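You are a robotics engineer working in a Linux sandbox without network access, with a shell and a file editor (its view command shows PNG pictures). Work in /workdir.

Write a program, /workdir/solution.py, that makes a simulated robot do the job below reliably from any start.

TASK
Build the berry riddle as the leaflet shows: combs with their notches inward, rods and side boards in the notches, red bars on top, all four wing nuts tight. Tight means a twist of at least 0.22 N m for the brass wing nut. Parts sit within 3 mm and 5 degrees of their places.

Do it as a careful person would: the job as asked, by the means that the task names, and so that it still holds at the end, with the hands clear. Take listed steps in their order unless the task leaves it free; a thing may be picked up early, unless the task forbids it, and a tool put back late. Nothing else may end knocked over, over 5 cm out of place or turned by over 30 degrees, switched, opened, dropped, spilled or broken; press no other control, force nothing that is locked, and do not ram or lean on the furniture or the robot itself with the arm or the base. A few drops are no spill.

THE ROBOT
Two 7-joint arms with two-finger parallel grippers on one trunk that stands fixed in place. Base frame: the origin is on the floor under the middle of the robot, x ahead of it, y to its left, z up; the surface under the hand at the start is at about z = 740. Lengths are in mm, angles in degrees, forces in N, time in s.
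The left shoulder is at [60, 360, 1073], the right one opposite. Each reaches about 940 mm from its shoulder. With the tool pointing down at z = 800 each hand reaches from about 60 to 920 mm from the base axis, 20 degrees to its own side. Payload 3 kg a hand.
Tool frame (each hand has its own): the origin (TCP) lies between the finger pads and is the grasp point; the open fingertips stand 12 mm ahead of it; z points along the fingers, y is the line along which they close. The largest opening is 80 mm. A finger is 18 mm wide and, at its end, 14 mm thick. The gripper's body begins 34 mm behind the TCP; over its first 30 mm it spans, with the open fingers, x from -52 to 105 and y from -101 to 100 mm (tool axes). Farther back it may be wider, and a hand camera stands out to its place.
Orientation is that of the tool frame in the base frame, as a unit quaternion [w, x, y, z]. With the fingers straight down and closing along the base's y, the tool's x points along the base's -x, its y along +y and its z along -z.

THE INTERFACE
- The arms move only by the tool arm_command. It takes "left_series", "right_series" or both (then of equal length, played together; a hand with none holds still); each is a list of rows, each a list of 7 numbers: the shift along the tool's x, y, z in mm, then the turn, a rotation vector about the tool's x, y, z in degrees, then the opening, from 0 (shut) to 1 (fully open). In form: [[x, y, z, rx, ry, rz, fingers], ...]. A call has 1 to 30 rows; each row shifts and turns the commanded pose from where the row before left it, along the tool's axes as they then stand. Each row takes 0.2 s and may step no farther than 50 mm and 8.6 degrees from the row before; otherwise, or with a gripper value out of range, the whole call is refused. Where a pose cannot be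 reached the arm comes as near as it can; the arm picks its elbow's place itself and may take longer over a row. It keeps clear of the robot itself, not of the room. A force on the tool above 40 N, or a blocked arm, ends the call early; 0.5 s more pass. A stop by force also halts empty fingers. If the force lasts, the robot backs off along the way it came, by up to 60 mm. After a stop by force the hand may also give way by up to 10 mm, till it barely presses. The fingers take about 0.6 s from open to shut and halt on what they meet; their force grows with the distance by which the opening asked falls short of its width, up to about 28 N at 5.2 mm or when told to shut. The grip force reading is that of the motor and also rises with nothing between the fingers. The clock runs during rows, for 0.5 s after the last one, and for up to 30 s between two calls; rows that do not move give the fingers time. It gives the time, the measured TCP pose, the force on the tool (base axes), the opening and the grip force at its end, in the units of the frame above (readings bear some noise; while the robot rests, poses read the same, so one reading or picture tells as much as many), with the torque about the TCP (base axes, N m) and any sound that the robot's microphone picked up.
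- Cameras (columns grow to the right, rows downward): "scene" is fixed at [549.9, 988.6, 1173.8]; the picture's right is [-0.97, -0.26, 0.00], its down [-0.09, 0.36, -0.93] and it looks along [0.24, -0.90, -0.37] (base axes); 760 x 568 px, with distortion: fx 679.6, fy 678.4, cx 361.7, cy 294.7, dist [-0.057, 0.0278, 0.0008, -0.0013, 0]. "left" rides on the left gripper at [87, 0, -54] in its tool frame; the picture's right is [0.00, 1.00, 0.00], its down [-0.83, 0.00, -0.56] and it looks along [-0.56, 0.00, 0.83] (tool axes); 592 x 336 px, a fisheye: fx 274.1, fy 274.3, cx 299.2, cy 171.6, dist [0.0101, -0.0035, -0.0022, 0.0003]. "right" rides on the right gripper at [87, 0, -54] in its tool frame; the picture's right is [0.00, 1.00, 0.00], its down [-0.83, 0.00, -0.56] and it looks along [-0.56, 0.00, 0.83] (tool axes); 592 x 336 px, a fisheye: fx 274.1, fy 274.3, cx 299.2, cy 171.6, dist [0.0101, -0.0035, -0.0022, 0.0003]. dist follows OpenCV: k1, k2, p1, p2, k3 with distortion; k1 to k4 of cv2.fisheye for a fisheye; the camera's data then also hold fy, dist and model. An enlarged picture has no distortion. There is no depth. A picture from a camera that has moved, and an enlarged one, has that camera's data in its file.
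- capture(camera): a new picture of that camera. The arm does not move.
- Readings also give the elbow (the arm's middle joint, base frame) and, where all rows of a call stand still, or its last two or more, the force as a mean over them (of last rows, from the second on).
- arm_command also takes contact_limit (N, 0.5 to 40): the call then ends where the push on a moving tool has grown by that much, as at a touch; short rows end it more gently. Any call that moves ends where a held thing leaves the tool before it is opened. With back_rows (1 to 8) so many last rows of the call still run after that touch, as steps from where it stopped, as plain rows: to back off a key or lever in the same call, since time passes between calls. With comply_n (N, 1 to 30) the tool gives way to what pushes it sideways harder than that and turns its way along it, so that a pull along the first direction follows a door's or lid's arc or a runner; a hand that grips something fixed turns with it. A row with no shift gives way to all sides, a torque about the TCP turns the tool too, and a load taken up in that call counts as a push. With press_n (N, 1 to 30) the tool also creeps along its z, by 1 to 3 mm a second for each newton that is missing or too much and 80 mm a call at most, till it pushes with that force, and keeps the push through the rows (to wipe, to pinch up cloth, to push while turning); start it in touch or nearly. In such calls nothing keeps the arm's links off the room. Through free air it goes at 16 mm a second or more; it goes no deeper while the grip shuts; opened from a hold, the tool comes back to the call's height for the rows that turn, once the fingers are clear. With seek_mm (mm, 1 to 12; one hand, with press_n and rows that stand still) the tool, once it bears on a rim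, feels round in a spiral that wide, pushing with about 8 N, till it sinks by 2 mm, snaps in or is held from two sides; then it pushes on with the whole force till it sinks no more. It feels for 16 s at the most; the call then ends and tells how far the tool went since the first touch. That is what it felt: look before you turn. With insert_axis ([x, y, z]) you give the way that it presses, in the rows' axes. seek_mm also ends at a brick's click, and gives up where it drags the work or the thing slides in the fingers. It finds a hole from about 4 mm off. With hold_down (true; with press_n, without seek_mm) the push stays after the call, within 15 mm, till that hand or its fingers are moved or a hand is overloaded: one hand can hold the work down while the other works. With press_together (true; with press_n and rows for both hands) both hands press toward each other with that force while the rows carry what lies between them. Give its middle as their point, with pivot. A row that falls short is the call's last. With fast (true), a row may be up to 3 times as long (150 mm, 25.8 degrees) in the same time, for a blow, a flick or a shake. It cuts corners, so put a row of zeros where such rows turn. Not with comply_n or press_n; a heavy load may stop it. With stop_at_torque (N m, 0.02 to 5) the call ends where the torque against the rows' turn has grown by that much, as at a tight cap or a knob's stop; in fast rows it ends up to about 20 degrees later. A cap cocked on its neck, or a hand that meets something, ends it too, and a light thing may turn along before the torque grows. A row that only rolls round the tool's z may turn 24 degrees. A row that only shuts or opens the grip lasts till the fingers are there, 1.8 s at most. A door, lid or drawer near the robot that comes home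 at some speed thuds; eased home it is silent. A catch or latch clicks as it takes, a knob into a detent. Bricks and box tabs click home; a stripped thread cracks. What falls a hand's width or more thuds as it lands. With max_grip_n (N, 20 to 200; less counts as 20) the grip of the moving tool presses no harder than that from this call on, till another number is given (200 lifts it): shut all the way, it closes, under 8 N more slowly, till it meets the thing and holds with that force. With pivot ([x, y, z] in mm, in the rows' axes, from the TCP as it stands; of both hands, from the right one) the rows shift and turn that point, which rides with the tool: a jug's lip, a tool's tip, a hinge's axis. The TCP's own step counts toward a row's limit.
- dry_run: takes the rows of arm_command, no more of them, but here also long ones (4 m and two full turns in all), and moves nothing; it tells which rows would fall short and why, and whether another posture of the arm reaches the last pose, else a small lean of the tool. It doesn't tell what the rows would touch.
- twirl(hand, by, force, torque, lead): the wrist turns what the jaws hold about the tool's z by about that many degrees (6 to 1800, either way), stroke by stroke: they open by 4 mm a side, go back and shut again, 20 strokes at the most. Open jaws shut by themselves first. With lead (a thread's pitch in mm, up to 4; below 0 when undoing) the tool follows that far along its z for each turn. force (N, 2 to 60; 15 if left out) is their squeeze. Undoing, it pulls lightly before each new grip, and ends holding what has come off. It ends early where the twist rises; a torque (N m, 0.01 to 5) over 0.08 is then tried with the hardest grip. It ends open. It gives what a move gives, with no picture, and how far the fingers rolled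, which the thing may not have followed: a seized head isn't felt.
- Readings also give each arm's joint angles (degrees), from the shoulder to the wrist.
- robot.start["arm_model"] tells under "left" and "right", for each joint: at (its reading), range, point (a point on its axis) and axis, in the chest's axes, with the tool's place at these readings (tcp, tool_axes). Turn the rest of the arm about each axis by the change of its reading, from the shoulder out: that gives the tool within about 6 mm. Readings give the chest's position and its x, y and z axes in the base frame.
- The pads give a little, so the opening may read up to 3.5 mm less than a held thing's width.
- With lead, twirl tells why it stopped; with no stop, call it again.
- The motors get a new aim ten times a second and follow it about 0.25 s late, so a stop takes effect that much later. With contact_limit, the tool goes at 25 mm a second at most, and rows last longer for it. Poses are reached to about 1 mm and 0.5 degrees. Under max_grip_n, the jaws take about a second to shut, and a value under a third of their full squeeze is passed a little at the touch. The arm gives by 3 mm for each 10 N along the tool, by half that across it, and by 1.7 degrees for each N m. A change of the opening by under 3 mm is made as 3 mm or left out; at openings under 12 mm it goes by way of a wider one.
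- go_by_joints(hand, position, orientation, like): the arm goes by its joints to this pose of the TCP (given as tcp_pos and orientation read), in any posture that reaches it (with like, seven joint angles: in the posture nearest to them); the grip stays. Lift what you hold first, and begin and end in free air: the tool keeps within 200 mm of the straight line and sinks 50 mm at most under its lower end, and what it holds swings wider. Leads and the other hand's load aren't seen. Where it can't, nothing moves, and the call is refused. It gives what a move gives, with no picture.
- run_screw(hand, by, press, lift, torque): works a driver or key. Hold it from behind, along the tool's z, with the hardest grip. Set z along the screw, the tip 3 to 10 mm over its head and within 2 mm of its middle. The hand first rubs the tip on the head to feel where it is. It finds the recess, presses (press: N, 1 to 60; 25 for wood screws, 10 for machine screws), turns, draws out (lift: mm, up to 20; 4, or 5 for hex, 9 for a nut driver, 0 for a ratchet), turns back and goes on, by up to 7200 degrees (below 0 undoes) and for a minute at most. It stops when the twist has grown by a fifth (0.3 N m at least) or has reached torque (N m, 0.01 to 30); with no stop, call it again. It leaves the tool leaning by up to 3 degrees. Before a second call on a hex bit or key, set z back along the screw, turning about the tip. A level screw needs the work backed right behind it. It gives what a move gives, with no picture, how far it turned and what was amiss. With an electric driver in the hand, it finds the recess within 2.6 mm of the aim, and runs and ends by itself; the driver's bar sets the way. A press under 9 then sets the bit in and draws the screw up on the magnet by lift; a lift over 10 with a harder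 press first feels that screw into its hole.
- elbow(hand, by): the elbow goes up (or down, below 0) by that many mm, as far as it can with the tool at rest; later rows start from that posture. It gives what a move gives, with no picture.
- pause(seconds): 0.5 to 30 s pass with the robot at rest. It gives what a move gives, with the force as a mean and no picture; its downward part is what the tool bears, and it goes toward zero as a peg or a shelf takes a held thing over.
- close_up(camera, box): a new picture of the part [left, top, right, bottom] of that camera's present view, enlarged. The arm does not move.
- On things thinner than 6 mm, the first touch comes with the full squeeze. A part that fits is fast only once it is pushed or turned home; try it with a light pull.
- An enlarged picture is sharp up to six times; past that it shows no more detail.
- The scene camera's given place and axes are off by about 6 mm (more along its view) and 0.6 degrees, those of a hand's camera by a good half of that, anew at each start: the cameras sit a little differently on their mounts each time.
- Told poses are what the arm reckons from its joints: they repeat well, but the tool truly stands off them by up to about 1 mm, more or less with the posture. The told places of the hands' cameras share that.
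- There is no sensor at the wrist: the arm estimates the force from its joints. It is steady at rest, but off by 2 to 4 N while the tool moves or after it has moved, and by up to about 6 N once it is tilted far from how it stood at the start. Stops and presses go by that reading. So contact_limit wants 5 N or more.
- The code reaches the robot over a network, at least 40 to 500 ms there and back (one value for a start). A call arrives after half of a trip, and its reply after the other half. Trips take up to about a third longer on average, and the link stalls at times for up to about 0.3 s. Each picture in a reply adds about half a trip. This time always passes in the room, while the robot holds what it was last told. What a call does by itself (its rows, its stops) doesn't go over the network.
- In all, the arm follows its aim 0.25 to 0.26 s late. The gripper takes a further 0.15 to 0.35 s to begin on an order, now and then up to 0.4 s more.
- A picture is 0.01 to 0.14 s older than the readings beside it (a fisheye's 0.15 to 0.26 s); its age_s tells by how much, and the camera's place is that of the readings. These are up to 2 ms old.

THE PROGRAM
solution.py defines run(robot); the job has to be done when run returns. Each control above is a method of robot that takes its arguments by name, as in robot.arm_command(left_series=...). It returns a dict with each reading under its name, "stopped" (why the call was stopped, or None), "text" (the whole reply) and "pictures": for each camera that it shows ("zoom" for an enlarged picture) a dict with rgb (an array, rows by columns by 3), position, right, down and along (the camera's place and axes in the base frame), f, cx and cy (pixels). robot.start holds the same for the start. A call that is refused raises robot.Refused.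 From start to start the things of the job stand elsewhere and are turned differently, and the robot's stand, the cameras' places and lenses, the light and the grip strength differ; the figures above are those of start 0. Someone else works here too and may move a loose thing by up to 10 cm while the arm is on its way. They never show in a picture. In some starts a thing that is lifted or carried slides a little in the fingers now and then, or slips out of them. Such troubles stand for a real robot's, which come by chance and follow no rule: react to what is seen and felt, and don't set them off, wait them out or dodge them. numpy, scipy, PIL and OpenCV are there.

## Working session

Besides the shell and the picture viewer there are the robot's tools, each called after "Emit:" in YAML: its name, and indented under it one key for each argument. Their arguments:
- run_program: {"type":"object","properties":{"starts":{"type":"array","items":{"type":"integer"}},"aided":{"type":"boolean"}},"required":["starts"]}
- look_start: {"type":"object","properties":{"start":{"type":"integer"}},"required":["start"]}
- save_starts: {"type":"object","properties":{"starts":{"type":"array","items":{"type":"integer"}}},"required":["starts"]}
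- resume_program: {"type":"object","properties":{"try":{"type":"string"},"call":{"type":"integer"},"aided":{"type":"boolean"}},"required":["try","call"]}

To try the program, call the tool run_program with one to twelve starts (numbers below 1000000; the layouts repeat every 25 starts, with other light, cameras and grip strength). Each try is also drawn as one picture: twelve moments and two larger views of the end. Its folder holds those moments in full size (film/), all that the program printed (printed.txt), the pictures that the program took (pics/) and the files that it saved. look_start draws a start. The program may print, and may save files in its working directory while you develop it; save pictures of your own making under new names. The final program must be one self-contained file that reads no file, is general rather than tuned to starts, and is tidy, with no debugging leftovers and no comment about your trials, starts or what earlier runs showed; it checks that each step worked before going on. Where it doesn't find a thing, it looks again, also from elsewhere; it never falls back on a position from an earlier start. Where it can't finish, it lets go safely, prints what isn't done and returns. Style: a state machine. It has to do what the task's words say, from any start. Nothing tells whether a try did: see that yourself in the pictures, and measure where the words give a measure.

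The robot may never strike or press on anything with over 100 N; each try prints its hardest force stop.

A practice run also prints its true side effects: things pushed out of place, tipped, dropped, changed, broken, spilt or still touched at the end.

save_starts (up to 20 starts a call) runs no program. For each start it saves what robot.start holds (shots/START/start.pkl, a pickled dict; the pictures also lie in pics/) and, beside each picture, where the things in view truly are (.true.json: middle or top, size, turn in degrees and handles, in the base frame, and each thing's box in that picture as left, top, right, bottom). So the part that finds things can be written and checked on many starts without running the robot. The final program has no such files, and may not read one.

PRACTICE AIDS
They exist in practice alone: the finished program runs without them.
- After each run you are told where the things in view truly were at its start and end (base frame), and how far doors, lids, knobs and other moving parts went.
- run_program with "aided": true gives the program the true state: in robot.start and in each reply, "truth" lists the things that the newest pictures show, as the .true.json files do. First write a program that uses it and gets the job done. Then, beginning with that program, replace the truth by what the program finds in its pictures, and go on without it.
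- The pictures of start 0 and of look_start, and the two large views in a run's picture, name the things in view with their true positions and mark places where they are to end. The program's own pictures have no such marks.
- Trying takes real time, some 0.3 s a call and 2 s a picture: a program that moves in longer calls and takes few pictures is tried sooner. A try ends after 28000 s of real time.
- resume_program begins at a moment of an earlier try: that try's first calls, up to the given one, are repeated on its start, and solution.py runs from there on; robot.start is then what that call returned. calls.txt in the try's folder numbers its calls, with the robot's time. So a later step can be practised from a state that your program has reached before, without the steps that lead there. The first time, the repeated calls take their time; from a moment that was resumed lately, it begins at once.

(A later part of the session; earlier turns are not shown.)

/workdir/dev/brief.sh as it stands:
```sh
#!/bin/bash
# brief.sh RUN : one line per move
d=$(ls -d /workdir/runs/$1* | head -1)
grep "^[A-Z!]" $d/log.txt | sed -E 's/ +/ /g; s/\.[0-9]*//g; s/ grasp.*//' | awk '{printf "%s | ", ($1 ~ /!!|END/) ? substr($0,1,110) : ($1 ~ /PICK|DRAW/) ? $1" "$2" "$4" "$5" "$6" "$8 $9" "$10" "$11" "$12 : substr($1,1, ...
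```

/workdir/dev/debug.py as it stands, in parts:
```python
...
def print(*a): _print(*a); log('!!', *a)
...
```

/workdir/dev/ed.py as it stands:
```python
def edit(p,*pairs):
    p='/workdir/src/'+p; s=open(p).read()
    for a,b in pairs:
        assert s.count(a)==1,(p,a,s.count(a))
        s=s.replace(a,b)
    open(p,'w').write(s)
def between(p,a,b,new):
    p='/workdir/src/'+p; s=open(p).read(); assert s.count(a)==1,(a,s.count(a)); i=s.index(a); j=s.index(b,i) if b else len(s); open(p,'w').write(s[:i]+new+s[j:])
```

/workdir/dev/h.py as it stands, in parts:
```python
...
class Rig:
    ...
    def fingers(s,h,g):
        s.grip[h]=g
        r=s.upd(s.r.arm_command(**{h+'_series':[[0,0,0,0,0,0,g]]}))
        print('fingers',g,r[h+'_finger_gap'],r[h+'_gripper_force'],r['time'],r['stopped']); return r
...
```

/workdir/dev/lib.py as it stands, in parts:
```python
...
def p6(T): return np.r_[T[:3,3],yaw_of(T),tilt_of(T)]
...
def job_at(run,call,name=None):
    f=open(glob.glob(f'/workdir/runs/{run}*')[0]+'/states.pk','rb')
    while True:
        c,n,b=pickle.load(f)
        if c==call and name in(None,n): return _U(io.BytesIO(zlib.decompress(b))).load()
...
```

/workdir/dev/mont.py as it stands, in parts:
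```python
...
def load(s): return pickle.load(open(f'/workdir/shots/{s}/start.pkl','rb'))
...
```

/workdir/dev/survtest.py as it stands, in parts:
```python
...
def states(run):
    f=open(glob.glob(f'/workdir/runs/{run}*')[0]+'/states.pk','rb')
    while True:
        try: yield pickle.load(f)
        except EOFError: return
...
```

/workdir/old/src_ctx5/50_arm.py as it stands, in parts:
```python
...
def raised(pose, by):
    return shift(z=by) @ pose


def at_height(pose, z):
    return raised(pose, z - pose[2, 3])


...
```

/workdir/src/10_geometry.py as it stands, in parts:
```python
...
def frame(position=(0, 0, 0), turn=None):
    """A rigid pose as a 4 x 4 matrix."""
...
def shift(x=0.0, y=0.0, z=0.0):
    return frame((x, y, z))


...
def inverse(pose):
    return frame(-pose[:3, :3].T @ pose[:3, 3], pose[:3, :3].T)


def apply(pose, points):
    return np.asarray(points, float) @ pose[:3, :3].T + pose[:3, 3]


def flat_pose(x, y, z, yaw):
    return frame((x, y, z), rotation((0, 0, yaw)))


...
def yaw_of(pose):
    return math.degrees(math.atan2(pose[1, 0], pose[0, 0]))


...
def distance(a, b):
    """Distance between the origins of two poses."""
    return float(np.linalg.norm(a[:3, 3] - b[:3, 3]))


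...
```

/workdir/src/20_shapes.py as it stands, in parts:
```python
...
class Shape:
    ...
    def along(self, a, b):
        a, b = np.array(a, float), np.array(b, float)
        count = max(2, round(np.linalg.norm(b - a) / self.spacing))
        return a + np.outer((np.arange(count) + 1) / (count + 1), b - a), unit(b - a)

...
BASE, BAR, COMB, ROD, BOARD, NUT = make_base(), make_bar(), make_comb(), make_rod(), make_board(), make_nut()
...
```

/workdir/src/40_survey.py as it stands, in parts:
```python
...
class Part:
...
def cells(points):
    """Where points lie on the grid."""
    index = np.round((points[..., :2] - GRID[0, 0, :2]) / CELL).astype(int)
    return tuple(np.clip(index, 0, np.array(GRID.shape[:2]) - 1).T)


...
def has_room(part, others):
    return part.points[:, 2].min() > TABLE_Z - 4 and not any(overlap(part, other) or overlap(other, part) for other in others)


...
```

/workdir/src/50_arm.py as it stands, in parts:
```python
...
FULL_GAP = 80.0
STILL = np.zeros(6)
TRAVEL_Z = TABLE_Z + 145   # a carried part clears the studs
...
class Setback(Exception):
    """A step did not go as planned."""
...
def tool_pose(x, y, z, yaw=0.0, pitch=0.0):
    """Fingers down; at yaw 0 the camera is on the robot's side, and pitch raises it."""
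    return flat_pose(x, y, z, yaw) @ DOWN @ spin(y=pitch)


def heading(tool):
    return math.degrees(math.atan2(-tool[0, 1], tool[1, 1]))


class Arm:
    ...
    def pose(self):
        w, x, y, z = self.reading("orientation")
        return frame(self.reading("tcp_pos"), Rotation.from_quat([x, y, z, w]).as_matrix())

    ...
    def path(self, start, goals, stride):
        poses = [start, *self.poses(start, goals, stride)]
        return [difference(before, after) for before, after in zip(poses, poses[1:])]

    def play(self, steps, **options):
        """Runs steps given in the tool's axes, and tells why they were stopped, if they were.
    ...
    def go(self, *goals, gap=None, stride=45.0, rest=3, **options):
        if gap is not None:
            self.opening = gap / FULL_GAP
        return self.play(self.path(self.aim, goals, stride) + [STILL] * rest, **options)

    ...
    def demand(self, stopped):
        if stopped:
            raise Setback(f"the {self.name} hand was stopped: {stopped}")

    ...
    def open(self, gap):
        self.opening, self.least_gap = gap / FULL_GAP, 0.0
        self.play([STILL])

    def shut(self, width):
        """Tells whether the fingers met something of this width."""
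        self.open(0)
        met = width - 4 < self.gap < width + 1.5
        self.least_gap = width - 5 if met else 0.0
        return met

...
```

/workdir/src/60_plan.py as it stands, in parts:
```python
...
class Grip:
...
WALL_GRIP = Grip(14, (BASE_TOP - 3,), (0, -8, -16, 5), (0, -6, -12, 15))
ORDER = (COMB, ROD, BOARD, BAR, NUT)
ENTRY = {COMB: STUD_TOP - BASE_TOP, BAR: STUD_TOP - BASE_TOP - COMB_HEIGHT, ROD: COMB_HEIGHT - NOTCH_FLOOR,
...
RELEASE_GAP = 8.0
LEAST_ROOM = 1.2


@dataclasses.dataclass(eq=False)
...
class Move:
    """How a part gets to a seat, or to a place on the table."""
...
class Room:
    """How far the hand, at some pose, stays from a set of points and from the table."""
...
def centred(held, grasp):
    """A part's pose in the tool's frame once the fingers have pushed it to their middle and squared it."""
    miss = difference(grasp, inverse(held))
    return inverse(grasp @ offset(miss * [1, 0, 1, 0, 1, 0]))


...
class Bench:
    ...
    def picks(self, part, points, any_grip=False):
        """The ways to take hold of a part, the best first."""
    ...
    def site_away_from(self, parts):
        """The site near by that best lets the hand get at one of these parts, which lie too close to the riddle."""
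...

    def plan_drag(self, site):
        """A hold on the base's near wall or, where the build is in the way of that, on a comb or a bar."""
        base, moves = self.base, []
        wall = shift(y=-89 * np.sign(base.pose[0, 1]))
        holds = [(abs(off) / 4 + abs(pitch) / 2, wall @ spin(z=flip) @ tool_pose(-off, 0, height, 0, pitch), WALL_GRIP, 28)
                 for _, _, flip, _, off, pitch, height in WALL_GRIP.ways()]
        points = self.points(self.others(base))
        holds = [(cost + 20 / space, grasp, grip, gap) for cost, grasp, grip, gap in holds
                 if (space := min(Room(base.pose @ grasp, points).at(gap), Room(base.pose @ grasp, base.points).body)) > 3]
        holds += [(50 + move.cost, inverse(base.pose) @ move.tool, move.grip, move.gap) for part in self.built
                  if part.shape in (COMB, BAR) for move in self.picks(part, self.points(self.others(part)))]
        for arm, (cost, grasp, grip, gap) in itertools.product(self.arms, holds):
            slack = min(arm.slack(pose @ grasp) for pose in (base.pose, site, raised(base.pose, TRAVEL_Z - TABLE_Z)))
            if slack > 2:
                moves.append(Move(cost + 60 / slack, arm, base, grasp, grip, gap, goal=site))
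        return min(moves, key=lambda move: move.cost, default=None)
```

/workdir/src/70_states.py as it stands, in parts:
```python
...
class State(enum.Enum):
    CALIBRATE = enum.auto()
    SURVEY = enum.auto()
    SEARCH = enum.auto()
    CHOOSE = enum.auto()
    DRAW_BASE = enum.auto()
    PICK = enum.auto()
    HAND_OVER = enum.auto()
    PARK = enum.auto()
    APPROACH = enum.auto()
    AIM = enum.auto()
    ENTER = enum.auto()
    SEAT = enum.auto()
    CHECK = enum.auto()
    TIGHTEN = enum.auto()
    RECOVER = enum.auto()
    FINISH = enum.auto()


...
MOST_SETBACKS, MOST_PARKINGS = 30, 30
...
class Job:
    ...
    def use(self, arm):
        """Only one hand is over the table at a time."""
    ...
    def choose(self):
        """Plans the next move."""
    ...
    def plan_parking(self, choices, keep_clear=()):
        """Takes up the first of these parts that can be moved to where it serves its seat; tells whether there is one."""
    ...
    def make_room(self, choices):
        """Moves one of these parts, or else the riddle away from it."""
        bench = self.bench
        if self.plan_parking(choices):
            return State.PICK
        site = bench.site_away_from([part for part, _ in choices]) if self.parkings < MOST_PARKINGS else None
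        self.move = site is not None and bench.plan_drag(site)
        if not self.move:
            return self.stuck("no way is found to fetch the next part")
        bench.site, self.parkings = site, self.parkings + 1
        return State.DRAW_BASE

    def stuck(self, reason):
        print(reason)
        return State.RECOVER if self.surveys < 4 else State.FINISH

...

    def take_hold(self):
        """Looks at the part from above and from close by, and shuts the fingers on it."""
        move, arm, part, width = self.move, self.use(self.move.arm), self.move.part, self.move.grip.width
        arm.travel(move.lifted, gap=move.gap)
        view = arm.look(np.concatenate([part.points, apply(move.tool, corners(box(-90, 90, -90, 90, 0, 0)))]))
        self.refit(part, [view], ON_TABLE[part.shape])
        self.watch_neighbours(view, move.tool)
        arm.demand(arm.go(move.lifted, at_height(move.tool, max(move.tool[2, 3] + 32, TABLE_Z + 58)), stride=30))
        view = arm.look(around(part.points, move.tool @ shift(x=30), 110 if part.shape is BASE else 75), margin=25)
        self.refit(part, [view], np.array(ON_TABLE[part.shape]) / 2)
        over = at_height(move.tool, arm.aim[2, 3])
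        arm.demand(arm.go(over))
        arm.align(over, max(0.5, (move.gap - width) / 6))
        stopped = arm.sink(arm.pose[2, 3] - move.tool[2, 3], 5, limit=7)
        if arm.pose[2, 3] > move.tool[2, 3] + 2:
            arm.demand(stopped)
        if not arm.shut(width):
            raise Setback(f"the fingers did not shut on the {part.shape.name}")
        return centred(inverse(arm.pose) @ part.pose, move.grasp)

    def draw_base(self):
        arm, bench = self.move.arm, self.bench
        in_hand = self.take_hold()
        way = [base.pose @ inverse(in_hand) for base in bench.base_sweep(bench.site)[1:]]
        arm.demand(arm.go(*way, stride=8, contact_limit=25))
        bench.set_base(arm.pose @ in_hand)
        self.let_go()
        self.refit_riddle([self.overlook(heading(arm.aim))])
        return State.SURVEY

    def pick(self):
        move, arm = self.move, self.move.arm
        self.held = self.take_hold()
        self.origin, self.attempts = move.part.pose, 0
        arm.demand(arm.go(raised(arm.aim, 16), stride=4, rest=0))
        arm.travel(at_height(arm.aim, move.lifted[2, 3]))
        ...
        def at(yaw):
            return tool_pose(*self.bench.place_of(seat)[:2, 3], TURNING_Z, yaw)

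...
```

View /tmp/a.png

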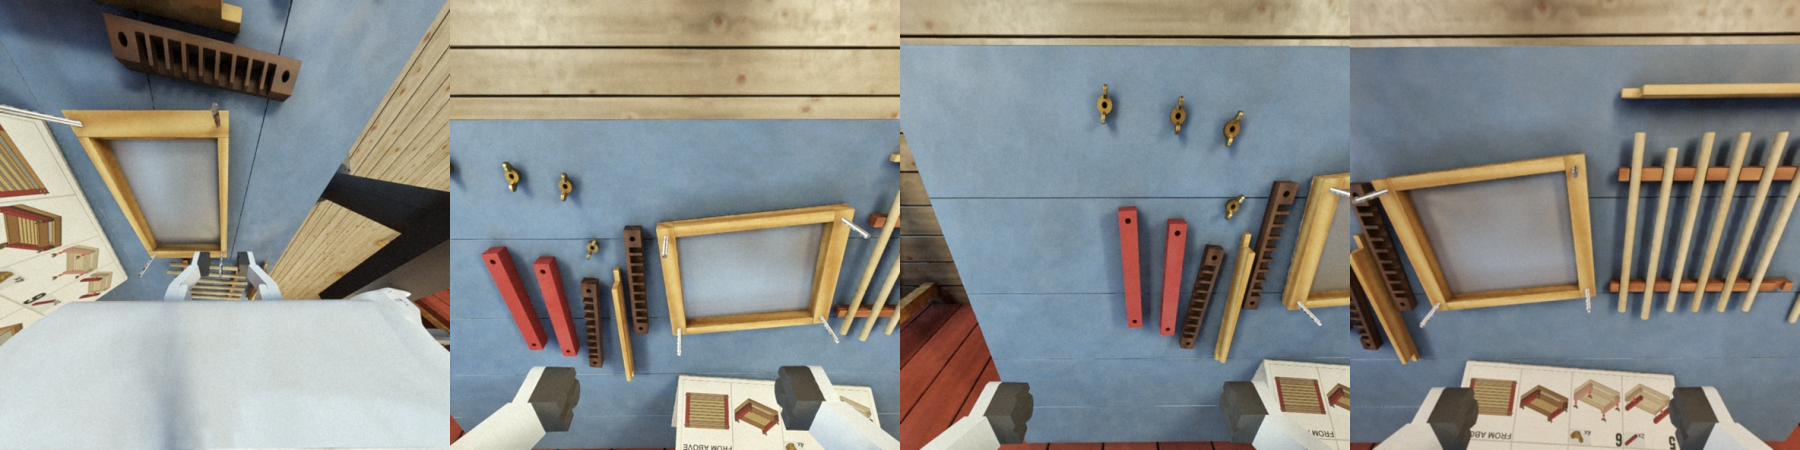

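```bash
cd /workdir && python3 - <<'E'
import sys; sys.path.insert(0,'dev')
from ed import *
edit('50_arm.py',
('''        self.opening, self.least_gap = gap / FULL_GAP, 0.0
        self.play([STILL])
''','''        self.opening, self.least_gap = gap / FULL_GAP, 0.0
        if self.play([STILL]):   # a stop halts the fingers too
            self.play([STILL])
'''))
edit('60_plan.py',
('''ORDER = (COMB''','''SHUT_FINGERS = Grip(0, (), ())
ORDER = (COMB'''),
('''    def plan_drag(self, site):''','''    def plan_shove(self, parts):
        """A push on the end of one of these parts, which leave the fingers no room, till its other end stands out."""
        for by, part, way in itertools.product((30, 45, 60), [part for part in parts if part.shape is not NUT], (0, 180)):
            line, others = flat_pose(*part.pose[:3, 3], yaw_of(part.pose) + way), self.others(part)
            own, points = apply(inverse(line), part.points), self.points(others)
            end = own[own[:, 0] < own[:, 0].min() + 8]
            moved = Part(part.shape, shift(*by * line[:3, 0]) @ part.pose)
            if (not self.free[cells(apply(line, (own[:, 0].max() + by + 10) * X))] or not has_room(moved, others)
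                    or len(self.picks(moved, points, any_grip=True)) < len(self.picks(part, points, any_grip=True)) + 3):
                continue
            moves = []
            for aside, arm in itertools.product((0, -6, 6, -11, 11), self.arms):
                tool = line @ tool_pose(end[:, 0].min() - 9 - RUN_UP, end[:, 1].mean() + aside, end[:, 2].min() + 14.2, 180)
                sweep = [tool @ shift(x) for x in np.linspace(0, by + RUN_UP, 4)]
                space = min(Room(pose, points).at(0) for pose in sweep)
                if space >= LEAST_ROOM and min(map(arm.slack, [*sweep, at_height(tool, TRAVEL_Z + 45)])) >= 4:
                    moves.append(Move(abs(aside) + 40 / space, arm, part, inverse(part.pose) @ tool, SHUT_FINGERS, 0, goal=moved.pose))
            if moves:
                return min(moves, key=lambda move: move.cost)
        return None

    def plan_drag(self, site):'''),
('''LEAST_ROOM = 1.2
''','''LEAST_ROOM = 1.2
RUN_UP = 5.0   # of the fingers, before they push a part
'''))
edit('70_states.py',
('''    DRAW_BASE = enum.auto()
''','''    DRAW_BASE = enum.auto()
    SHOVE = enum.auto()
'''),
('''        """Moves one of these parts, or else the riddle away from it."""
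        bench = self.bench
        if self.plan_parking(choices):
            return State.PICK
        site = bench.site_away_from([part for part, _ in choices]) if self.parkings < MOST_PARKINGS else None
        self.move = site is not None and bench.plan_drag(site)
        if not self.move:
            return self.stuck("no way is found to fetch the next part")
        bench.site, self.parkings = site, self.parkings + 1
        return State.DRAW_BASE
''','''        """Moves one of these parts; where none can be gripped, it shifts the riddle away from one or pushes one along."""
        bench, parts = self.bench, [part for part, _ in choices]
        if self.plan_parking(choices):
            return State.PICK
        if self.parkings < MOST_PARKINGS:
            self.parkings += 1
            site = bench.site_away_from(parts)
            self.move = site is not None and bench.plan_drag(site)
            if self.move:
                bench.site = site
                return State.DRAW_BASE
            self.move = bench.plan_shove(parts)
            if self.move:
                return State.SHOVE
        return self.stuck("no way is found to fetch the next part")
'''),
('''    def take_hold(self):
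        """Looks at the part from above and from close by, and shuts the fingers on it."""
        move, arm, part, width = self.move, self.use(self.move.arm), self.move.part, self.move.grip.width
''','''    def reach_for(self):
        """Looks at the part from above and from close by, and brings the fingers down to it."""
        move, arm, part = self.move, self.use(self.move.arm), self.move.part
'''),
('''max(0.5, (move.gap - width) / 6))''','''max(0.5, (move.gap - move.grip.width) / 6))'''),
('''            arm.demand(stopped)
        if not arm.shut(width):
            raise Setback(f"the fingers did not shut on the {part.shape.name}")
        return centred(inverse(arm.pose) @ part.pose, move.grasp)
''','''            arm.demand(stopped)

    def take_hold(self):
        """Grips the part, and tells where it lies in the tool's frame."""
        move = self.move
        self.reach_for()
        if not move.arm.shut(move.grip.width):
            raise Setback(f"the fingers did not shut on the {move.part.shape.name}")
        return centred(inverse(move.arm.pose) @ move.part.pose, move.grasp)

    def shove(self):
        """Pushes a part along its length with the shut fingers."""
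        move, arm = self.move, self.move.arm
        way = distance(move.part.pose, move.goal)
        self.reach_for()
        arm.demand(arm.go(arm.aim @ shift(way + RUN_UP), stride=4, contact_limit=10))
        arm.demand(arm.go(arm.aim @ shift(-3), raised(arm.aim @ shift(-3), 30), stride=8, rest=0))
        move.part.pose, self.surveys = move.goal, 0
        return State.SURVEY
'''))
E
dev/brief.sh 035_start96 | tail -8 | cut -c1-200; cat > /tmp/a.py <<'E'
from lib import *
import pickle,time
f=open('/workdir/runs/035_start96/states.pk','rb'); C=[]
while True:
    try: c,n,b=pickle.load(f)
    except EOFError: break
    if n=='CHOOSE': C.append(c)
print(C)
for c in C[-4:]:
    j=job_at('035_start96',c,'CHOOSE'); t=time.time(); s=j.choose(); m=j.move
    print(c,s,'%.0fs'%(time.time()-t),[p6(p.pose) for p in j.bench.loose if p.shape is ROD and 300<p.pose[1,3]<360], m and (m.arm.name,p6(m.part.pose),p6(m.goal),m.tool[:3,3],heading(m.tool),m.cost))
E
./py /tmp/a.py
```

```text
PICK c143 r362 left rod [770477 746 2 0 | APPc154 | AIMc156 | ENTc159 | SEAc161 | CHEc164 | CHOc168 | 
PICK c168 r400 left rod [770387 758 0 0 | APPc178 | !! APPROACH: the part has slipped out of the left hand | RECc180 | CHEc180 | SURc184 | CHOc193 | 
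PICK c193 r467 left rod [769303 758 -0 0 | PARc205 | RECc211 | CHEc212 | SURc216 | CHOc225 | 
PICK c225 r555 right board [610296 740 89 0 | PARc235 | RECc241 | CHEc242 | SURc246 | CHOc255 | 
!! no way is found to fetch the next part | RECc255 | CHEc255 | SURc259 | CHOc268 | 
!! no way is found to fetch the next part | RECc268 | CHEc268 | SURc274 | CHOc283 | 
!! no way is found to fetch the next part | RECc283 | CHEc283 | SURc287 | CHOc296 | 
!! no way is found to fetch the next part | FINc296 | !! Not done: a rod is not in its place | !! Not done: a rod is not in its place | !! Not done: a rod is not in its place | !! Not done: a rod is n
[31, 49, 68, 90, 117, 143, 168, 193, 225, 255, 268, 283, 296]
no way is found to fetch the next part
255 State.RECOVER 4s [array([775.15, 328.72, 764.19, 177.97,   0.06]), array([769.39, 344.66, 758.01,   0.03,   0.  ])] None
no way is found to fetch the next part
268 State.RECOVER 4s [array([775.41, 328.69, 764.24, 177.99,   0.12]), array([769.57, 344.59, 758.01,  -0.05,   0.  ])] None
no way is found to fetch the next part
283 State.RECOVER 4s [array([775.18, 328.64, 764.37, 177.93,   0.16]), array([769.27, 344.66, 758.01,  -0.  ,   0.  ])] None
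no way is found to fetch the next part
296 State.FINISH 4s [array([775.45, 328.22, 764.74, 177.95,   0.11]), array([769.7 , 344.3 , 758.01,  -0.01,   0.  ])] None
```

```bash
cd /workdir; ls; cat /tmp/a.py; grep -n "shove\|SHOVE\|RUN_UP\|SHUT_FINGERS" src/*.py
```

```text
__pycache__
dev
old
pics
py
runs
shots
solution.py
src
start0
from lib import *
import pickle,time
f=open('/workdir/runs/035_start96/states.pk','rb'); C=[]
while True:
    try: c,n,b=pickle.load(f)
    except EOFError: break
    if n=='CHOOSE': C.append(c)
print(C)
for c in C[-4:]:
    j=job_at('035_start96',c,'CHOOSE'); t=time.time(); s=j.choose(); m=j.move
    print(c,s,'%.0fs'%(time.time()-t),[p6(p.pose) for p in j.bench.loose if p.shape is ROD and 300<p.pose[1,3]<360], m and (m.arm.name,p6(m.part.pose),p6(m.goal),m.tool[:3,3],heading(m.tool),m.cost))
src/60_plan.py:46:SHUT_FINGERS = Grip(0, (), ())
src/60_plan.py:54:RUN_UP = 5.0   # of the fingers, before they push a part
src/60_plan.py:445:    def plan_shove(self, parts):
src/60_plan.py:457:                tool = line @ tool_pose(end[:, 0].min() - 9 - RUN_UP, end[:, 1].mean() + aside, end[:, 2].min() + 14.2, 180)
src/60_plan.py:458:                sweep = [tool @ shift(x) for x in np.linspace(0, by + RUN_UP, 4)]
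src/60_plan.py:461:                    moves.append(Move(abs(aside) + 40 / space, arm, part, inverse(part.pose) @ tool, SHUT_FINGERS, 0, goal=moved.pose))
src/70_states.py:9:    SHOVE = enum.auto()
src/70_states.py:365:            self.move = bench.plan_shove(parts)
src/70_states.py:367:                return State.SHOVE
src/70_states.py:401:    def shove(self):
src/70_states.py:406:        arm.demand(arm.go(arm.aim @ shift(way + RUN_UP), stride=4, contact_limit=10))
```

```bash
cd /workdir; cat src/60_plan.py
```

```text
# ---------------------------------------------------------------- planning

@dataclasses.dataclass
class Grip:
    width: float        # between the pads
    heights: tuple      # of the TCP over the pivot
    offsets: tuple      # of the TCP from the part's middle toward the camera; the first is the best
    pitches: tuple = (0,)
    turns: tuple = (0,)
    cost: float = 0.0   # a grip that costs is only for moving a part on the table
    rolls: tuple = (0,)  # of the part, when it lies right for this grip
    pivot: float = 0.0  # the height in the part's frame about which it is rolled

    def ways(self):
        return itertools.product([self], self.rolls, (0, 180), self.turns, self.offsets, self.pitches, self.heights)

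    def grasp(self, roll, turn, off, pitch, height):
        """The tool in the part's frame. A pitched tool keeps its pads over the same point, and its tips as high."""
        sin, cos = math.sin(math.radians(pitch)), math.cos(math.radians(pitch))
        tool = tool_pose(8 * sin - off, 0, height - 12.2 * (1 - cos) + 6 * abs(sin), 0, pitch)
        return shift(z=self.pivot) @ spin(x=-roll) @ spin(z=turn) @ tool


STRAY_OFFSETS = (45, 55, 35, 65, 20, 0, -20, -45, -65, 80)
GRIPS = {
    COMB: [Grip(24, (15, 20.5), (34, 25.5, 42.5, 51, 17, 0, -17, -34, -42.5, -51, 59.5, 76, -76), (0, 12, -10)),
           Grip(20, (5, 10), STRAY_OFFSETS, (0, -10, 12), cost=25, rolls=(90, -90), pivot=10),
           Grip(24, (5, 10), STRAY_OFFSETS, (0, -10, 12), cost=25, rolls=(180,), pivot=10)],
    BAR: [Grip(24, (17, 20.5), (34, 25, 42, 12, 0, 50, -12, -25, -36, -45, 60, 78, -60, -78), (0, 12, -10)),
          Grip(26, (5, 10, 16), STRAY_OFFSETS, (0, -10, 12), cost=25, rolls=(90, -90), pivot=13),
          Grip(24, (6, 16), STRAY_OFFSETS, (0, -10, 12), cost=25, pivot=13)],
    ROD: [Grip(12, (8.2,), (38, 30, 46, 22, 54, 62, 76, 90), (0, -10)),
          Grip(12, (8.2, 10.2), STRAY_OFFSETS, (0, -10, 12), cost=25),
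          Grip(12, (8.2,), (100, 112, 119, 124, -100, -112, -119, -124), cost=60)],
    BOARD: [Grip(8, (33.5, 37), (38, 30, 46, 22, 54, 12, 0, 70, 85)),
            Grip(38, (7, 9.2, 11), STRAY_OFFSETS, (0, -10, 12), cost=25, rolls=(90, -90), pivot=19),
            Grip(8, (15, 21), STRAY_OFFSETS, (0, -10, 12), cost=25, rolls=(0, 180), pivot=19)],
    NUT: [Grip(16.5, (13.6,), (0,), (0, -10, 12, -15, 30, 44), (0, -22, 22)),
          Grip(16.5, (16.5,), (0,), (0, -10, 12, -15, 30), (0, -22, 22), cost=25),
          Grip(35.8, (18,), (0,), (0, -15, 25, 44), (90, 77, 103), cost=25),
          Grip(35.8, (5.5, 7.2, 8.8), (0,), (0, -15, -24, 25, 40, 48), (90,), cost=25,
               rolls=(60, -60, 90, -90, 122, -122, 150, -150, 180), pivot=15),
          Grip(19.5, (6, 8, 10, 12), (0,), (0, -10, 12), cost=60, rolls=(60, -60, 90, -90, 122, -122), pivot=8)],
}
WALL_GRIP = Grip(14, (BASE_TOP - 3,), (0, -8, -16, 5), (0, -6, -12, 15))
SHUT_FINGERS = Grip(0, (), ())
ORDER = (COMB, ROD, BOARD, BAR, NUT)
ENTRY = {COMB: STUD_TOP - BASE_TOP, BAR: STUD_TOP - BASE_TOP - COMB_HEIGHT, ROD: COMB_HEIGHT - NOTCH_FLOOR,
         BOARD: COMB_HEIGHT - NOTCH_FLOOR, NUT: STUD_TOP - BASE_TOP - COMB_HEIGHT - BAR_HEIGHT}
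WAYS_ROUND = {COMB: (0,), BAR: (0, 180), ROD: (0, 180), BOARD: (0, 180), NUT: tuple(range(0, 360, 30))}
PLAY = np.array([1.3, 1.3, 0, 0, 0, 0.7])   # of a part in its seat
RELEASE_GAP = 8.0
LEAST_ROOM = 1.2
RUN_UP = 5.0   # of the fingers, before they push a part


@dataclasses.dataclass(eq=False)
class Seat:
    shape: Shape
    place: np.ndarray   # in the base's frame
    part: Part = None
    tight: bool = False


def make_seats():
    """The places of the parts, in the order of the leaflet. Every other rod goes first, to leave the fingers room."""
    floor, top = BASE_TOP + NOTCH_FLOOR, BASE_TOP + COMB_HEIGHT
    return ([Seat(COMB, flat_pose(STUD_X * s, 0, BASE_TOP, 90 * s)) for s in (-1, 1)]
            + [Seat(ROD, shift(0, y, floor + ROD_RADIUS)) for y in ROD_NOTCHES[::2] + ROD_NOTCHES[1::2]]
            + [Seat(BOARD, shift(0, y, floor)) for y in BOARD_NOTCHES]
            + [Seat(BAR, flat_pose(STUD_X * s, 0, top, 90 * s)) for s in (-1, 1)]
            + [Seat(NUT, shift(x, y, top + BAR_HEIGHT)) for x, y in STUD_PLACES])


@dataclasses.dataclass
class Move:
    """How a part gets to a seat, or to a place on the table."""
    cost: float
    arm: Arm
    part: Part
    grasp: np.ndarray   # the tool in the part's frame
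    grip: Grip
    gap: float          # of the open fingers
    roll: float = 0.0   # with which the part is set down
    goal: np.ndarray = None
    seat: Seat = None
    short: float = 0.0  # how far above its seat the part has to be let go
    onward: "Move" = None  # the move of the other hand, which takes the part over

    @property
    def tool(self):
        """Where the hand takes hold. The fingers shut level, and square a part that leans."""
        return unrolled(self.part.pose @ self.grasp)

    @property
    def lifted(self):
        """Where the hand has the part clear of everything, even if it slopes."""
        return at_height(self.tool, TRAVEL_Z + 130 * abs(self.part.pose[2, 0]))


class Room:
    """How far the hand, at some pose, stays from a set of points and from the table."""

    def __init__(self, tool, points):
        points = apply(inverse(tool), points[points[:, 2] > tool[2, 3] - 22])
        x, y, z = np.abs(points.T)
        self.beside_fingers = points[(x < 18) & (y < 70)]
        self.body = box_distance(points[(points[:, 2] < -26) & (x < 115) & (y < 112)], HAND).min(initial=8)
        if min(apply(tool, corners(HAND))[:, 2].min() - 8, apply(tool, [[5, 0, 12.2], [-5, 0, 12.2]])[:, 2].min()) < TABLE_Z + 0.5:
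            self.body = -1

    def at(self, gap):
        return min(self.body, box_distance(self.beside_fingers, finger_boxes(gap)).min(initial=8))


def centred(held, grasp):
    """A part's pose in the tool's frame once the fingers have pushed it to their middle and squared it."""
    miss = difference(grasp, inverse(held))
    return inverse(grasp @ offset(miss * [1, 0, 1, 0, 1, 0]))


def within_play(place, pose):
    return place @ offset(np.clip(difference(place, pose), -PLAY, PLAY))


def around(points, pose, radius):
    return points[np.linalg.norm(points[:, :2] - pose[:2, 3], axis=1) < radius]


def apart(a, b):
    return box_distance(apply(inverse(a.pose), b.points), a.shape.boxes).min()


class Bench:
    """What is known of the table, and the planning of moves on it."""

    def __init__(self, arms):
        self.arms, self.seats = arms, make_seats()
        self.base, self.loose = None, []
        self.site = None               # where the base is to stand while the riddle is built
        self.free = None               # the cells on which nothing fixed stands
        self.fixed = np.zeros((0, 3))  # points of the rack and the leaflet

    @property
    def built(self):
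        return [self.base] + [seat.part for seat in self.seats if seat.part]

    @property
    def riddle(self):
        """The built parts that sit squarely on the base."""
        return [part for part in self.built if part.shape is not NUT]

    @property
    def parts(self):
        return self.built + self.loose

    def others(self, part):
        return [other for other in self.parts if other is not part]

    def neighbours(self, parts):
        return [other for other in self.loose if other not in parts and any(apart(part, other) < 40 for part in parts)]

    def solids(self, but=None):
        return [other.solid for other in self.others(but)]

    def points(self, parts):
        return np.concatenate([self.fixed] + [part.points for part in parts])

    def set_base(self, pose):
        change, self.base.pose = pose @ inverse(self.base.pose), pose
        for part in self.built[1:]:
            part.pose = change @ part.pose

    def build_in(self, part, seat):
        self.loose.remove(part)
        seat.part = part

    def take_note(self, parts):
        """Adds parts that have been found; one of them may lie in its seat."""
        for part in parts:
            self.loose.append(part)
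            for seat in self.open_seats():
                place = self.place_of(seat, part.pose)
                if seat.shape is part.shape and not seat.part and (np.abs(difference(place, part.pose)) < [4, 2.5, 2.5, 180, 1, 2]).all():
                    if part.shape is ROD or tilt_of(part.pose) < 4:
                        self.build_in(part, seat)
                        part.pose = within_play(place, part.pose)

    def seat_of(self, part):
        return next(seat for seat in self.seats if seat.part is part)

    def place_of(self, seat, like=None):
        """Where a seat is now, turned the way round that is most like a pose. Rods and boards go by the combs."""
        pose = self.base.pose @ seat.place
        position, yaw = pose[:3, 3], yaw_of(pose)
        if seat.shape in (ROD, BOARD):
            notches = [apply(comb.part.pose @ inverse(comb.place) @ seat.place, [np.sign(comb.place[0, 3]) * STUD_X, 0, 0])
                       for comb in self.seats[:2]]
            position[:2], yaw = np.mean(notches, axis=0)[:2], math.degrees(math.atan2(*(notches[1] - notches[0])[1::-1]))
        way = 0 if like is None else min(WAYS_ROUND[seat.shape], key=lambda way: abs(wrap(yaw + way - yaw_of(like))))
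        return flat_pose(*position, yaw + way)

    def open_combs(self):
        """The combs on the base, as long as no bar covers them."""
        covered = any(seat.part for seat in self.seats if seat.shape is BAR)
        return [seat.part for seat in self.seats[:2] if seat.part and not covered]

    def open_seats(self):
        """The seats of the leaflet's steps so far, but for those that a later part covers."""
        filled = {seat.shape for seat in self.seats if seat.part}
        due = [seat.shape for seat in self.next_seats()]
        shapes = [shape for shape, cover in ((COMB, ROD), (ROD, BAR), (BOARD, BAR), (BAR, NUT)) if cover not in filled]
        return [seat for seat in self.seats if seat.shape in shapes and (seat.shape in filled or seat.shape in due)]

    def take_in(self, survey):
        clutter = survey.clutter(self.parts)
        self.free = survey.table & ~clutter & ~survey.leaflet
        wall = survey.leaflet & ~ndimage.binary_erosion(survey.leaflet)
        self.fixed = np.concatenate([GRID[clutter] + CLUTTER_HEIGHT * Z]
                                    + [GRID[wall][::3] + height * Z for height in range(10, 200, 20)])

    def next_seats(self):
        """The empty seats of the leaflet's present step."""
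        empty = [seat for seat in self.seats if not seat.part]
        return [seat for seat in empty if seat.shape is empty[0].shape][:1 if empty and empty[0].shape is ROD else None]

    def missing(self):
        """How many of the parts of each shape are not accounted for."""
        lacking = collections.Counter(seat.shape for seat in self.seats if not seat.part)
        return lacking - collections.Counter(part.shape for part in self.loose)

    def built_before(self, shape):
        """The riddle on its site, as it will be when the parts of this shape are due."""
        return [Part(BASE, self.site)] + [Part(seat.shape, self.site @ seat.place) for seat in self.seats
                                          if ORDER.index(seat.shape) < ORDER.index(shape)]

    def picks(self, part, points, any_grip=False):
        """The ways to take hold of a part, the best first."""
        own, points, found = part.points, around(points, part.pose, 260), []
        grips = [grip for grip in GRIPS[part.shape] if any_grip or part.astray or not grip.cost or part.shape is NUT]
        for grip, roll, flip, turn, off, pitch, height in (way for grip in grips for way in grip.ways()):
            if abs(wrap(roll_of(part.pose) - roll)) > (50 if roll == 0 or part.shape is not NUT else 20):
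                continue
            move = Move(0, None, part, grip.grasp(roll, flip + turn, off, pitch, height), grip, 0, roll)
            tool, lifted = move.tool, move.lifted
            slacks = [min(arm.slack(tool), arm.slack(lifted)) for arm in self.arms]
            if max(slacks) < 4 or (pitch and Room(tool, own).body < 3):
                continue
            room, width = Room(tool, points), grip.width + 36 * abs((part.pose @ move.grasp)[2, 1])
            space, margin = max((min(room.at(width + 2 * margin), margin), margin) for margin in (1.5, 2, 3, 4.5, 6))
            if space < LEAST_ROOM:
                continue
            cost = (grip.cost + 0.25 * abs(off - grip.offsets[0]) + 0.6 * abs(pitch) + 0.4 * abs(turn - grip.turns[0])
                    + abs(height - grip.heights[0]) + 40 / space + width - grip.width)
            found += [dataclasses.replace(move, cost=cost + 60 / slack, arm=arm, gap=width + 2 * margin)
                      for arm, slack in zip(self.arms, slacks) if slack >= 4]
        return sorted(found, key=lambda move: move.cost)

    def put(self, move, goal, points, seat=None):
        """The move with this goal, if the hand can get there."""
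        shape, tool = move.part.shape, goal @ move.grasp
        slack = min(move.arm.slack(tool), move.arm.slack(at_height(tool, TRAVEL_Z + 45)))
        if slack < 4:
            return None
        cost = move.cost + 60 / slack + abs(move.arm.roll(tool) - move.arm.roll(move.tool)) / 40
        for short in (0, 11.5, 13) if seat and shape is ROD else (0,):
            space = Room(raised(tool, short), points).at(move.grip.width + RELEASE_GAP)
            if space >= LEAST_ROOM:
                return dataclasses.replace(move, cost=cost + 10 / space + 3 * short, goal=goal, seat=seat, short=short)
        return None

    def suits(self, move, seat, tool):
        """Whether the grasp allows the work at the seat."""
        if move.grip.cost:
            return False
        if seat.shape is NUT:
            return tool[2, 2] < -0.95 and move.arm.slack(tool_pose(*tool[:2, 3], TRAVEL_Z)) > 15
        return abs(move.grasp[0, 3]) < 56

    def into(self, picks, seat, base, points):
        """The best of the picks by which the part can be put into a seat."""
        best = None
        for move in picks:
            if best and move.cost > best.cost:
                break
            for way in WAYS_ROUND[seat.shape]:
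                goal = base @ seat.place @ spin(z=way)
                option = self.suits(move, seat, goal @ move.grasp) and self.put(move, goal, points, seat)
                if option and (not best or option.cost < best.cost):
                    best = option
        return best

    def plan_build(self, seats):
        """The best direct move of a loose part into one of these seats."""
        moves = []
        for part in self.loose:
            if part.shape is seats[0].shape:
                points = self.points(self.others(part))
                picks = self.picks(part, points)
                moves += [self.into(picks, seat, self.base.pose, points) for seat in seats]
        return min(filter(None, moves), key=lambda move: move.cost, default=None)

    def serves(self, part, seat, others):
        """Whether a part can be taken from where it lies to a seat, when its turn has come."""
        later = [other for other in others if ORDER.index(other.shape) >= ORDER.index(part.shape)]
        points = self.points(self.built_before(part.shape) + later)
        return self.into(self.picks(part, points)[:30], seat, self.site, points) is not None

    def hinders(self, part, others):
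        """Whether a part would keep the hand from one of the others that is due before it."""
        for other in others:
            if ORDER.index(other.shape) < ORDER.index(part.shape) and len(around(other.points, part.pose, 150)):
                rest = [each for each in others if each is not other]
                if apart(part, other) < 45 and not self.picks(other, self.points(rest + [part])):
                    return True
        return False

    def free_spots(self, part, keep_clear):
        """Poses on the table with room round them, first the roomy ones that are near and not at the table's edge."""
        shape, free = part.shape, self.free.copy()
        for other in [*self.others(part), *keep_clear]:
            if other.shape is BASE:
                cv2.fillConvexPoly(free.view(np.uint8), cv2.convexHull(np.c_[cells(other.points)[::-1]].astype(np.int32)), 0)
            free[cells(other.points)] = False
        space, edge = ndimage.distance_transform_edt(free) * CELL, GRID[self.free, 0].min()
        outline, spots = shape.skin[shape.skin[:, 2] < shape.skin[:, 2].min() + 4][::3], []
        for place in GRID[::5, ::6][space[::5, ::6] > 20]:
            for yaw in range(0, 180, 30 if shape is NUT else 90):
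                pose = flat_pose(*place[:2], TABLE_Z + ROD_RADIUS * (shape is ROD), yaw)
                points = apply(pose, outline)
                least = space[cells(points)].min()
                if least > 15 and distance(pose, part.pose) > 25:
                    way = distance(pose, part.pose) + 0.5 * distance(pose, self.site)
                    spots.append((way + 6 * max(0, 40 - least) + 50 * max(0, 25 - least) + 3 * max(0, edge + 90 - place[0]), pose))
        return [pose for _, pose in sorted(spots, key=lambda spot: spot[0])]

    def plan_park(self, part, seat=None, keep_clear=(), picks=None):
        """A move to a free place on the table; if a seat is given, to one from which the part can go there."""
        shape, points = part.shape, self.points(self.others(part))
        picks = self.picks(part, points, any_grip=True) if picks is None else picks
        loose = [other for other in self.loose if other is not part]
        picks = [move for arm in self.arms for move in [move for move in picks if move.arm is arm][:6]]
        stretch = 0 if shape is NUT else 60
        builders = [arm for arm in self.arms if not seat or arm.slack(tool_pose(*(self.site @ seat.place)[:2, 3], TRAVEL_Z)) > -stretch]
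        tried, effort = [], 0
        for place in self.free_spots(part, keep_clear) if picks else []:
            tool = tool_pose(*place[:3, 3])
            if (not any(arm.slack(tool) > -stretch for arm in builders) or not any(move.arm.slack(tool) > -stretch for move in picks)
                    or shape is not NUT and any(alike(place, other) for other in tried[-300:])):
                continue
            tried.append(place)
            near = around(points, place, 215)
            moves = [self.put(move, shape.lying(place @ spin(z=way), move.roll), near) for move in picks for way in (0, 180)]
            move = min(filter(None, moves), key=lambda move: move.cost, default=None)
            if move:
                parked, effort = Part(shape, shape.lying(move.goal, 0)), effort + (1 if shape is NUT else 5)
                if not seat or move.roll or self.serves(parked, seat, loose) and not self.hinders(parked, loose):
                    return move
            if effort > 400:
                break
        return None

    def plan_righting(self, part):
        """A toppled nut is turned by the wrist as far as the table allows; a longer part takes both hands."""
        picks = [move for move in self.picks(part, self.points(self.others(part))) if move.roll]
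        if part.shape is not NUT:
            return next(filter(None, map(self.plan_hand_over, picks[:12])), None)
        roll, turned = roll_of(part.pose), []
        for move, turn in itertools.product(picks, (100, 90, 82, 74, 66)):
            rest = roll - np.clip(roll, -turn, turn)
            if Room(NUT.lying(part.pose, rest) @ move.grasp, np.zeros((0, 3))).body > 0:
                turned.append(dataclasses.replace(move, roll=rest, cost=move.cost + 2 * abs(rest)))
        return self.plan_park(part, picks=sorted(turned, key=lambda move: move.cost))

    def plan_hand_over(self, move):
        """The other hand takes the far end, from a quarter turn nearer to the part's top, and sets it down."""
        taker = next(arm for arm in self.arms if arm is not move.arm)
        roll, turn = move.roll - math.copysign(90, move.roll), 0 if move.grasp[0, 0] > 0 else 180
        grip = next(grip for grip in GRIPS[move.part.shape] if roll in grip.rolls)
        for off in (45, 55, 65):
            grasp = grip.grasp(roll, turn, off, 0, grip.heights[0])
            if box_distance(apply(inverse(grasp) @ move.grasp, skin(HAND, 10)), HAND).min() > 7:
                onward = self.plan_park(move.part, picks=[Move(0, taker, move.part, grasp, grip, grip.width + 16, roll)])
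                return onward and dataclasses.replace(move, onward=onward)
        return None

    def seats_by_need(self, part):
        """The empty seats of this part's kind, first those that the fewest of the other loose parts can go to."""
        rest = [other for other in self.loose if other is not part and other.shape is part.shape]
        seats = [seat for seat in self.seats if seat.shape is part.shape and not seat.part]
        if part.shape is not NUT:
            return seats[:1]
        return sorted(seats, key=lambda seat: sum(self.serves(other, seat, []) for other in rest))

    def base_sweep(self, site):
        """The base along its way to a site; it turns toward the end, when it has left its neighbours."""
        start, way = self.base.pose, []
        for share in np.linspace(0, 1, 13):
            turn = wrap(yaw_of(site) - yaw_of(start)) * share ** 2
            way.append(Part(BASE, flat_pose(*(start[:2, 3] + share * (site[:2, 3] - start[:2, 3])), start[2, 3], yaw_of(start) + turn)))
        return way

    def in_the_way(self, site):
        """The loose parts that the base would touch on its way to a site, and whether it would touch the rack."""
        outline = np.array([box(-130, 130, -96, 96, -20, 100)])
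        backs = [inverse(base.pose) for base in self.base_sweep(site)]

        def touched(points):
            gaps = [box_distance(apply(back, points), outline).min(initial=99) for back in backs]
            return min(gaps) < min(6.0, gaps[0] - 1.0) or gaps[0] < -4

        return [part for part in self.loose if touched(part.points)], touched(self.fixed)

    def choose_site(self):
        """Near the table's edge, in the middle, where each arm reaches the studs on its side."""
        x = GRID[self.free & (np.abs(GRID[..., 1]) < 150), 0].min() + 96 + 13
        yaw = 90 + 180 * round((yaw_of(self.base.pose) - 90) / 180)

        def trouble(site):
            parts, rack = self.in_the_way(site)
            return 100 * rack + 3 * len(parts) + abs(site[1, 3]) / 30

        self.site = min((flat_pose(x, y, TABLE_Z, yaw) for y in range(-50, 51, 5)), key=trouble)

    def cramped_nuts(self):
        """The nuts that would be hard to get at once the riddle stands on its site."""
        points = self.points(self.built_before(NUT) + [Part(NUT, self.site @ seat.place) for seat in self.seats[-4:]])
        return [part for part in self.loose if part.shape is NUT and len(self.picks(part, points)) < 8]

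    def site_away_from(self, parts):
        """The site near by that best lets the hand get at one of these parts, which lie too close to the riddle."""
        def room(part, step):
            riddle = [Part(built.shape, step @ built.pose) for built in self.built]
            return len(self.picks(part, self.points(riddle + [other for other in self.loose if other is not part])))

        parts, options = [part for part in parts if room(part, shift()) < 3], []
        for x, y in itertools.product((0, 30), [side * by for side in (-1, 1) for by in (12, 24, 40, 60, 100, 150, 200, 260)]):
            site = shift(x, y) @ self.base.pose
            tools = [tool_pose(*apply(site, (*stud, 0))[:2], TRAVEL_Z) for stud in STUD_PLACES]
            if all(any(arm.slack(tool) > 15 for arm in self.arms) for tool in tools) and not any(self.in_the_way(site)):
                options += [(min(room(part, shift(x, y)), 20) - x / 3 - abs(y) / 40, site) for part in parts]
        worth, site = max(options, key=lambda option: option[0], default=(0, None))
        return site if worth > 0 else None

    def plan_shove(self, parts):
        """A push on the end of one of these parts, which leave the fingers no room, till its other end stands out."""
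        for by, part, way in itertools.product((30, 45, 60), [part for part in parts if part.shape is not NUT], (0, 180)):
            line, others = flat_pose(*part.pose[:3, 3], yaw_of(part.pose) + way), self.others(part)
            own, points = apply(inverse(line), part.points), self.points(others)
            end = own[own[:, 0] < own[:, 0].min() + 8]
            moved = Part(part.shape, shift(*by * line[:3, 0]) @ part.pose)
            if (not self.free[cells(apply(line, (own[:, 0].max() + by + 10) * X))] or not has_room(moved, others)
                    or len(self.picks(moved, points, any_grip=True)) < len(self.picks(part, points, any_grip=True)) + 3):
                continue
            moves = []
            for aside, arm in itertools.product((0, -6, 6, -11, 11), self.arms):
                tool = line @ tool_pose(end[:, 0].min() - 9 - RUN_UP, end[:, 1].mean() + aside, end[:, 2].min() + 14.2, 180)
                sweep = [tool @ shift(x) for x in np.linspace(0, by + RUN_UP, 4)]
                space = min(Room(pose, points).at(0) for pose in sweep)
                if space >= LEAST_ROOM and min(map(arm.slack, [*sweep, at_height(tool, TRAVEL_Z + 45)])) >= 4:
                    moves.append(Move(abs(aside) + 40 / space, arm, part, inverse(part.pose) @ tool, SHUT_FINGERS, 0, goal=moved.pose))
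            if moves:
                return min(moves, key=lambda move: move.cost)
        return None

    def plan_drag(self, site):
        """A hold on the base's near wall or, where the build is in the way of that, on a comb or a bar."""
        base, moves = self.base, []
        wall = shift(y=-89 * np.sign(base.pose[0, 1]))
        holds = [(abs(off) / 4 + abs(pitch) / 2, wall @ spin(z=flip) @ tool_pose(-off, 0, height, 0, pitch), WALL_GRIP, 28)
                 for _, _, flip, _, off, pitch, height in WALL_GRIP.ways()]
        points = self.points(self.others(base))
        holds = [(cost + 20 / space, grasp, grip, gap) for cost, grasp, grip, gap in holds
                 if (space := min(Room(base.pose @ grasp, points).at(gap), Room(base.pose @ grasp, base.points).body)) > 3]
        holds += [(50 + move.cost, inverse(base.pose) @ move.tool, move.grip, move.gap) for part in self.built
                  if part.shape in (COMB, BAR) for move in self.picks(part, self.points(self.others(part)))]
        for arm, (cost, grasp, grip, gap) in itertools.product(self.arms, holds):
            slack = min(arm.slack(pose @ grasp) for pose in (base.pose, site, raised(base.pose, TRAVEL_Z - TABLE_Z)))
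            if slack > 2:
                moves.append(Move(cost + 60 / slack, arm, base, grasp, grip, gap, goal=site))
        return min(moves, key=lambda move: move.cost, default=None)
```

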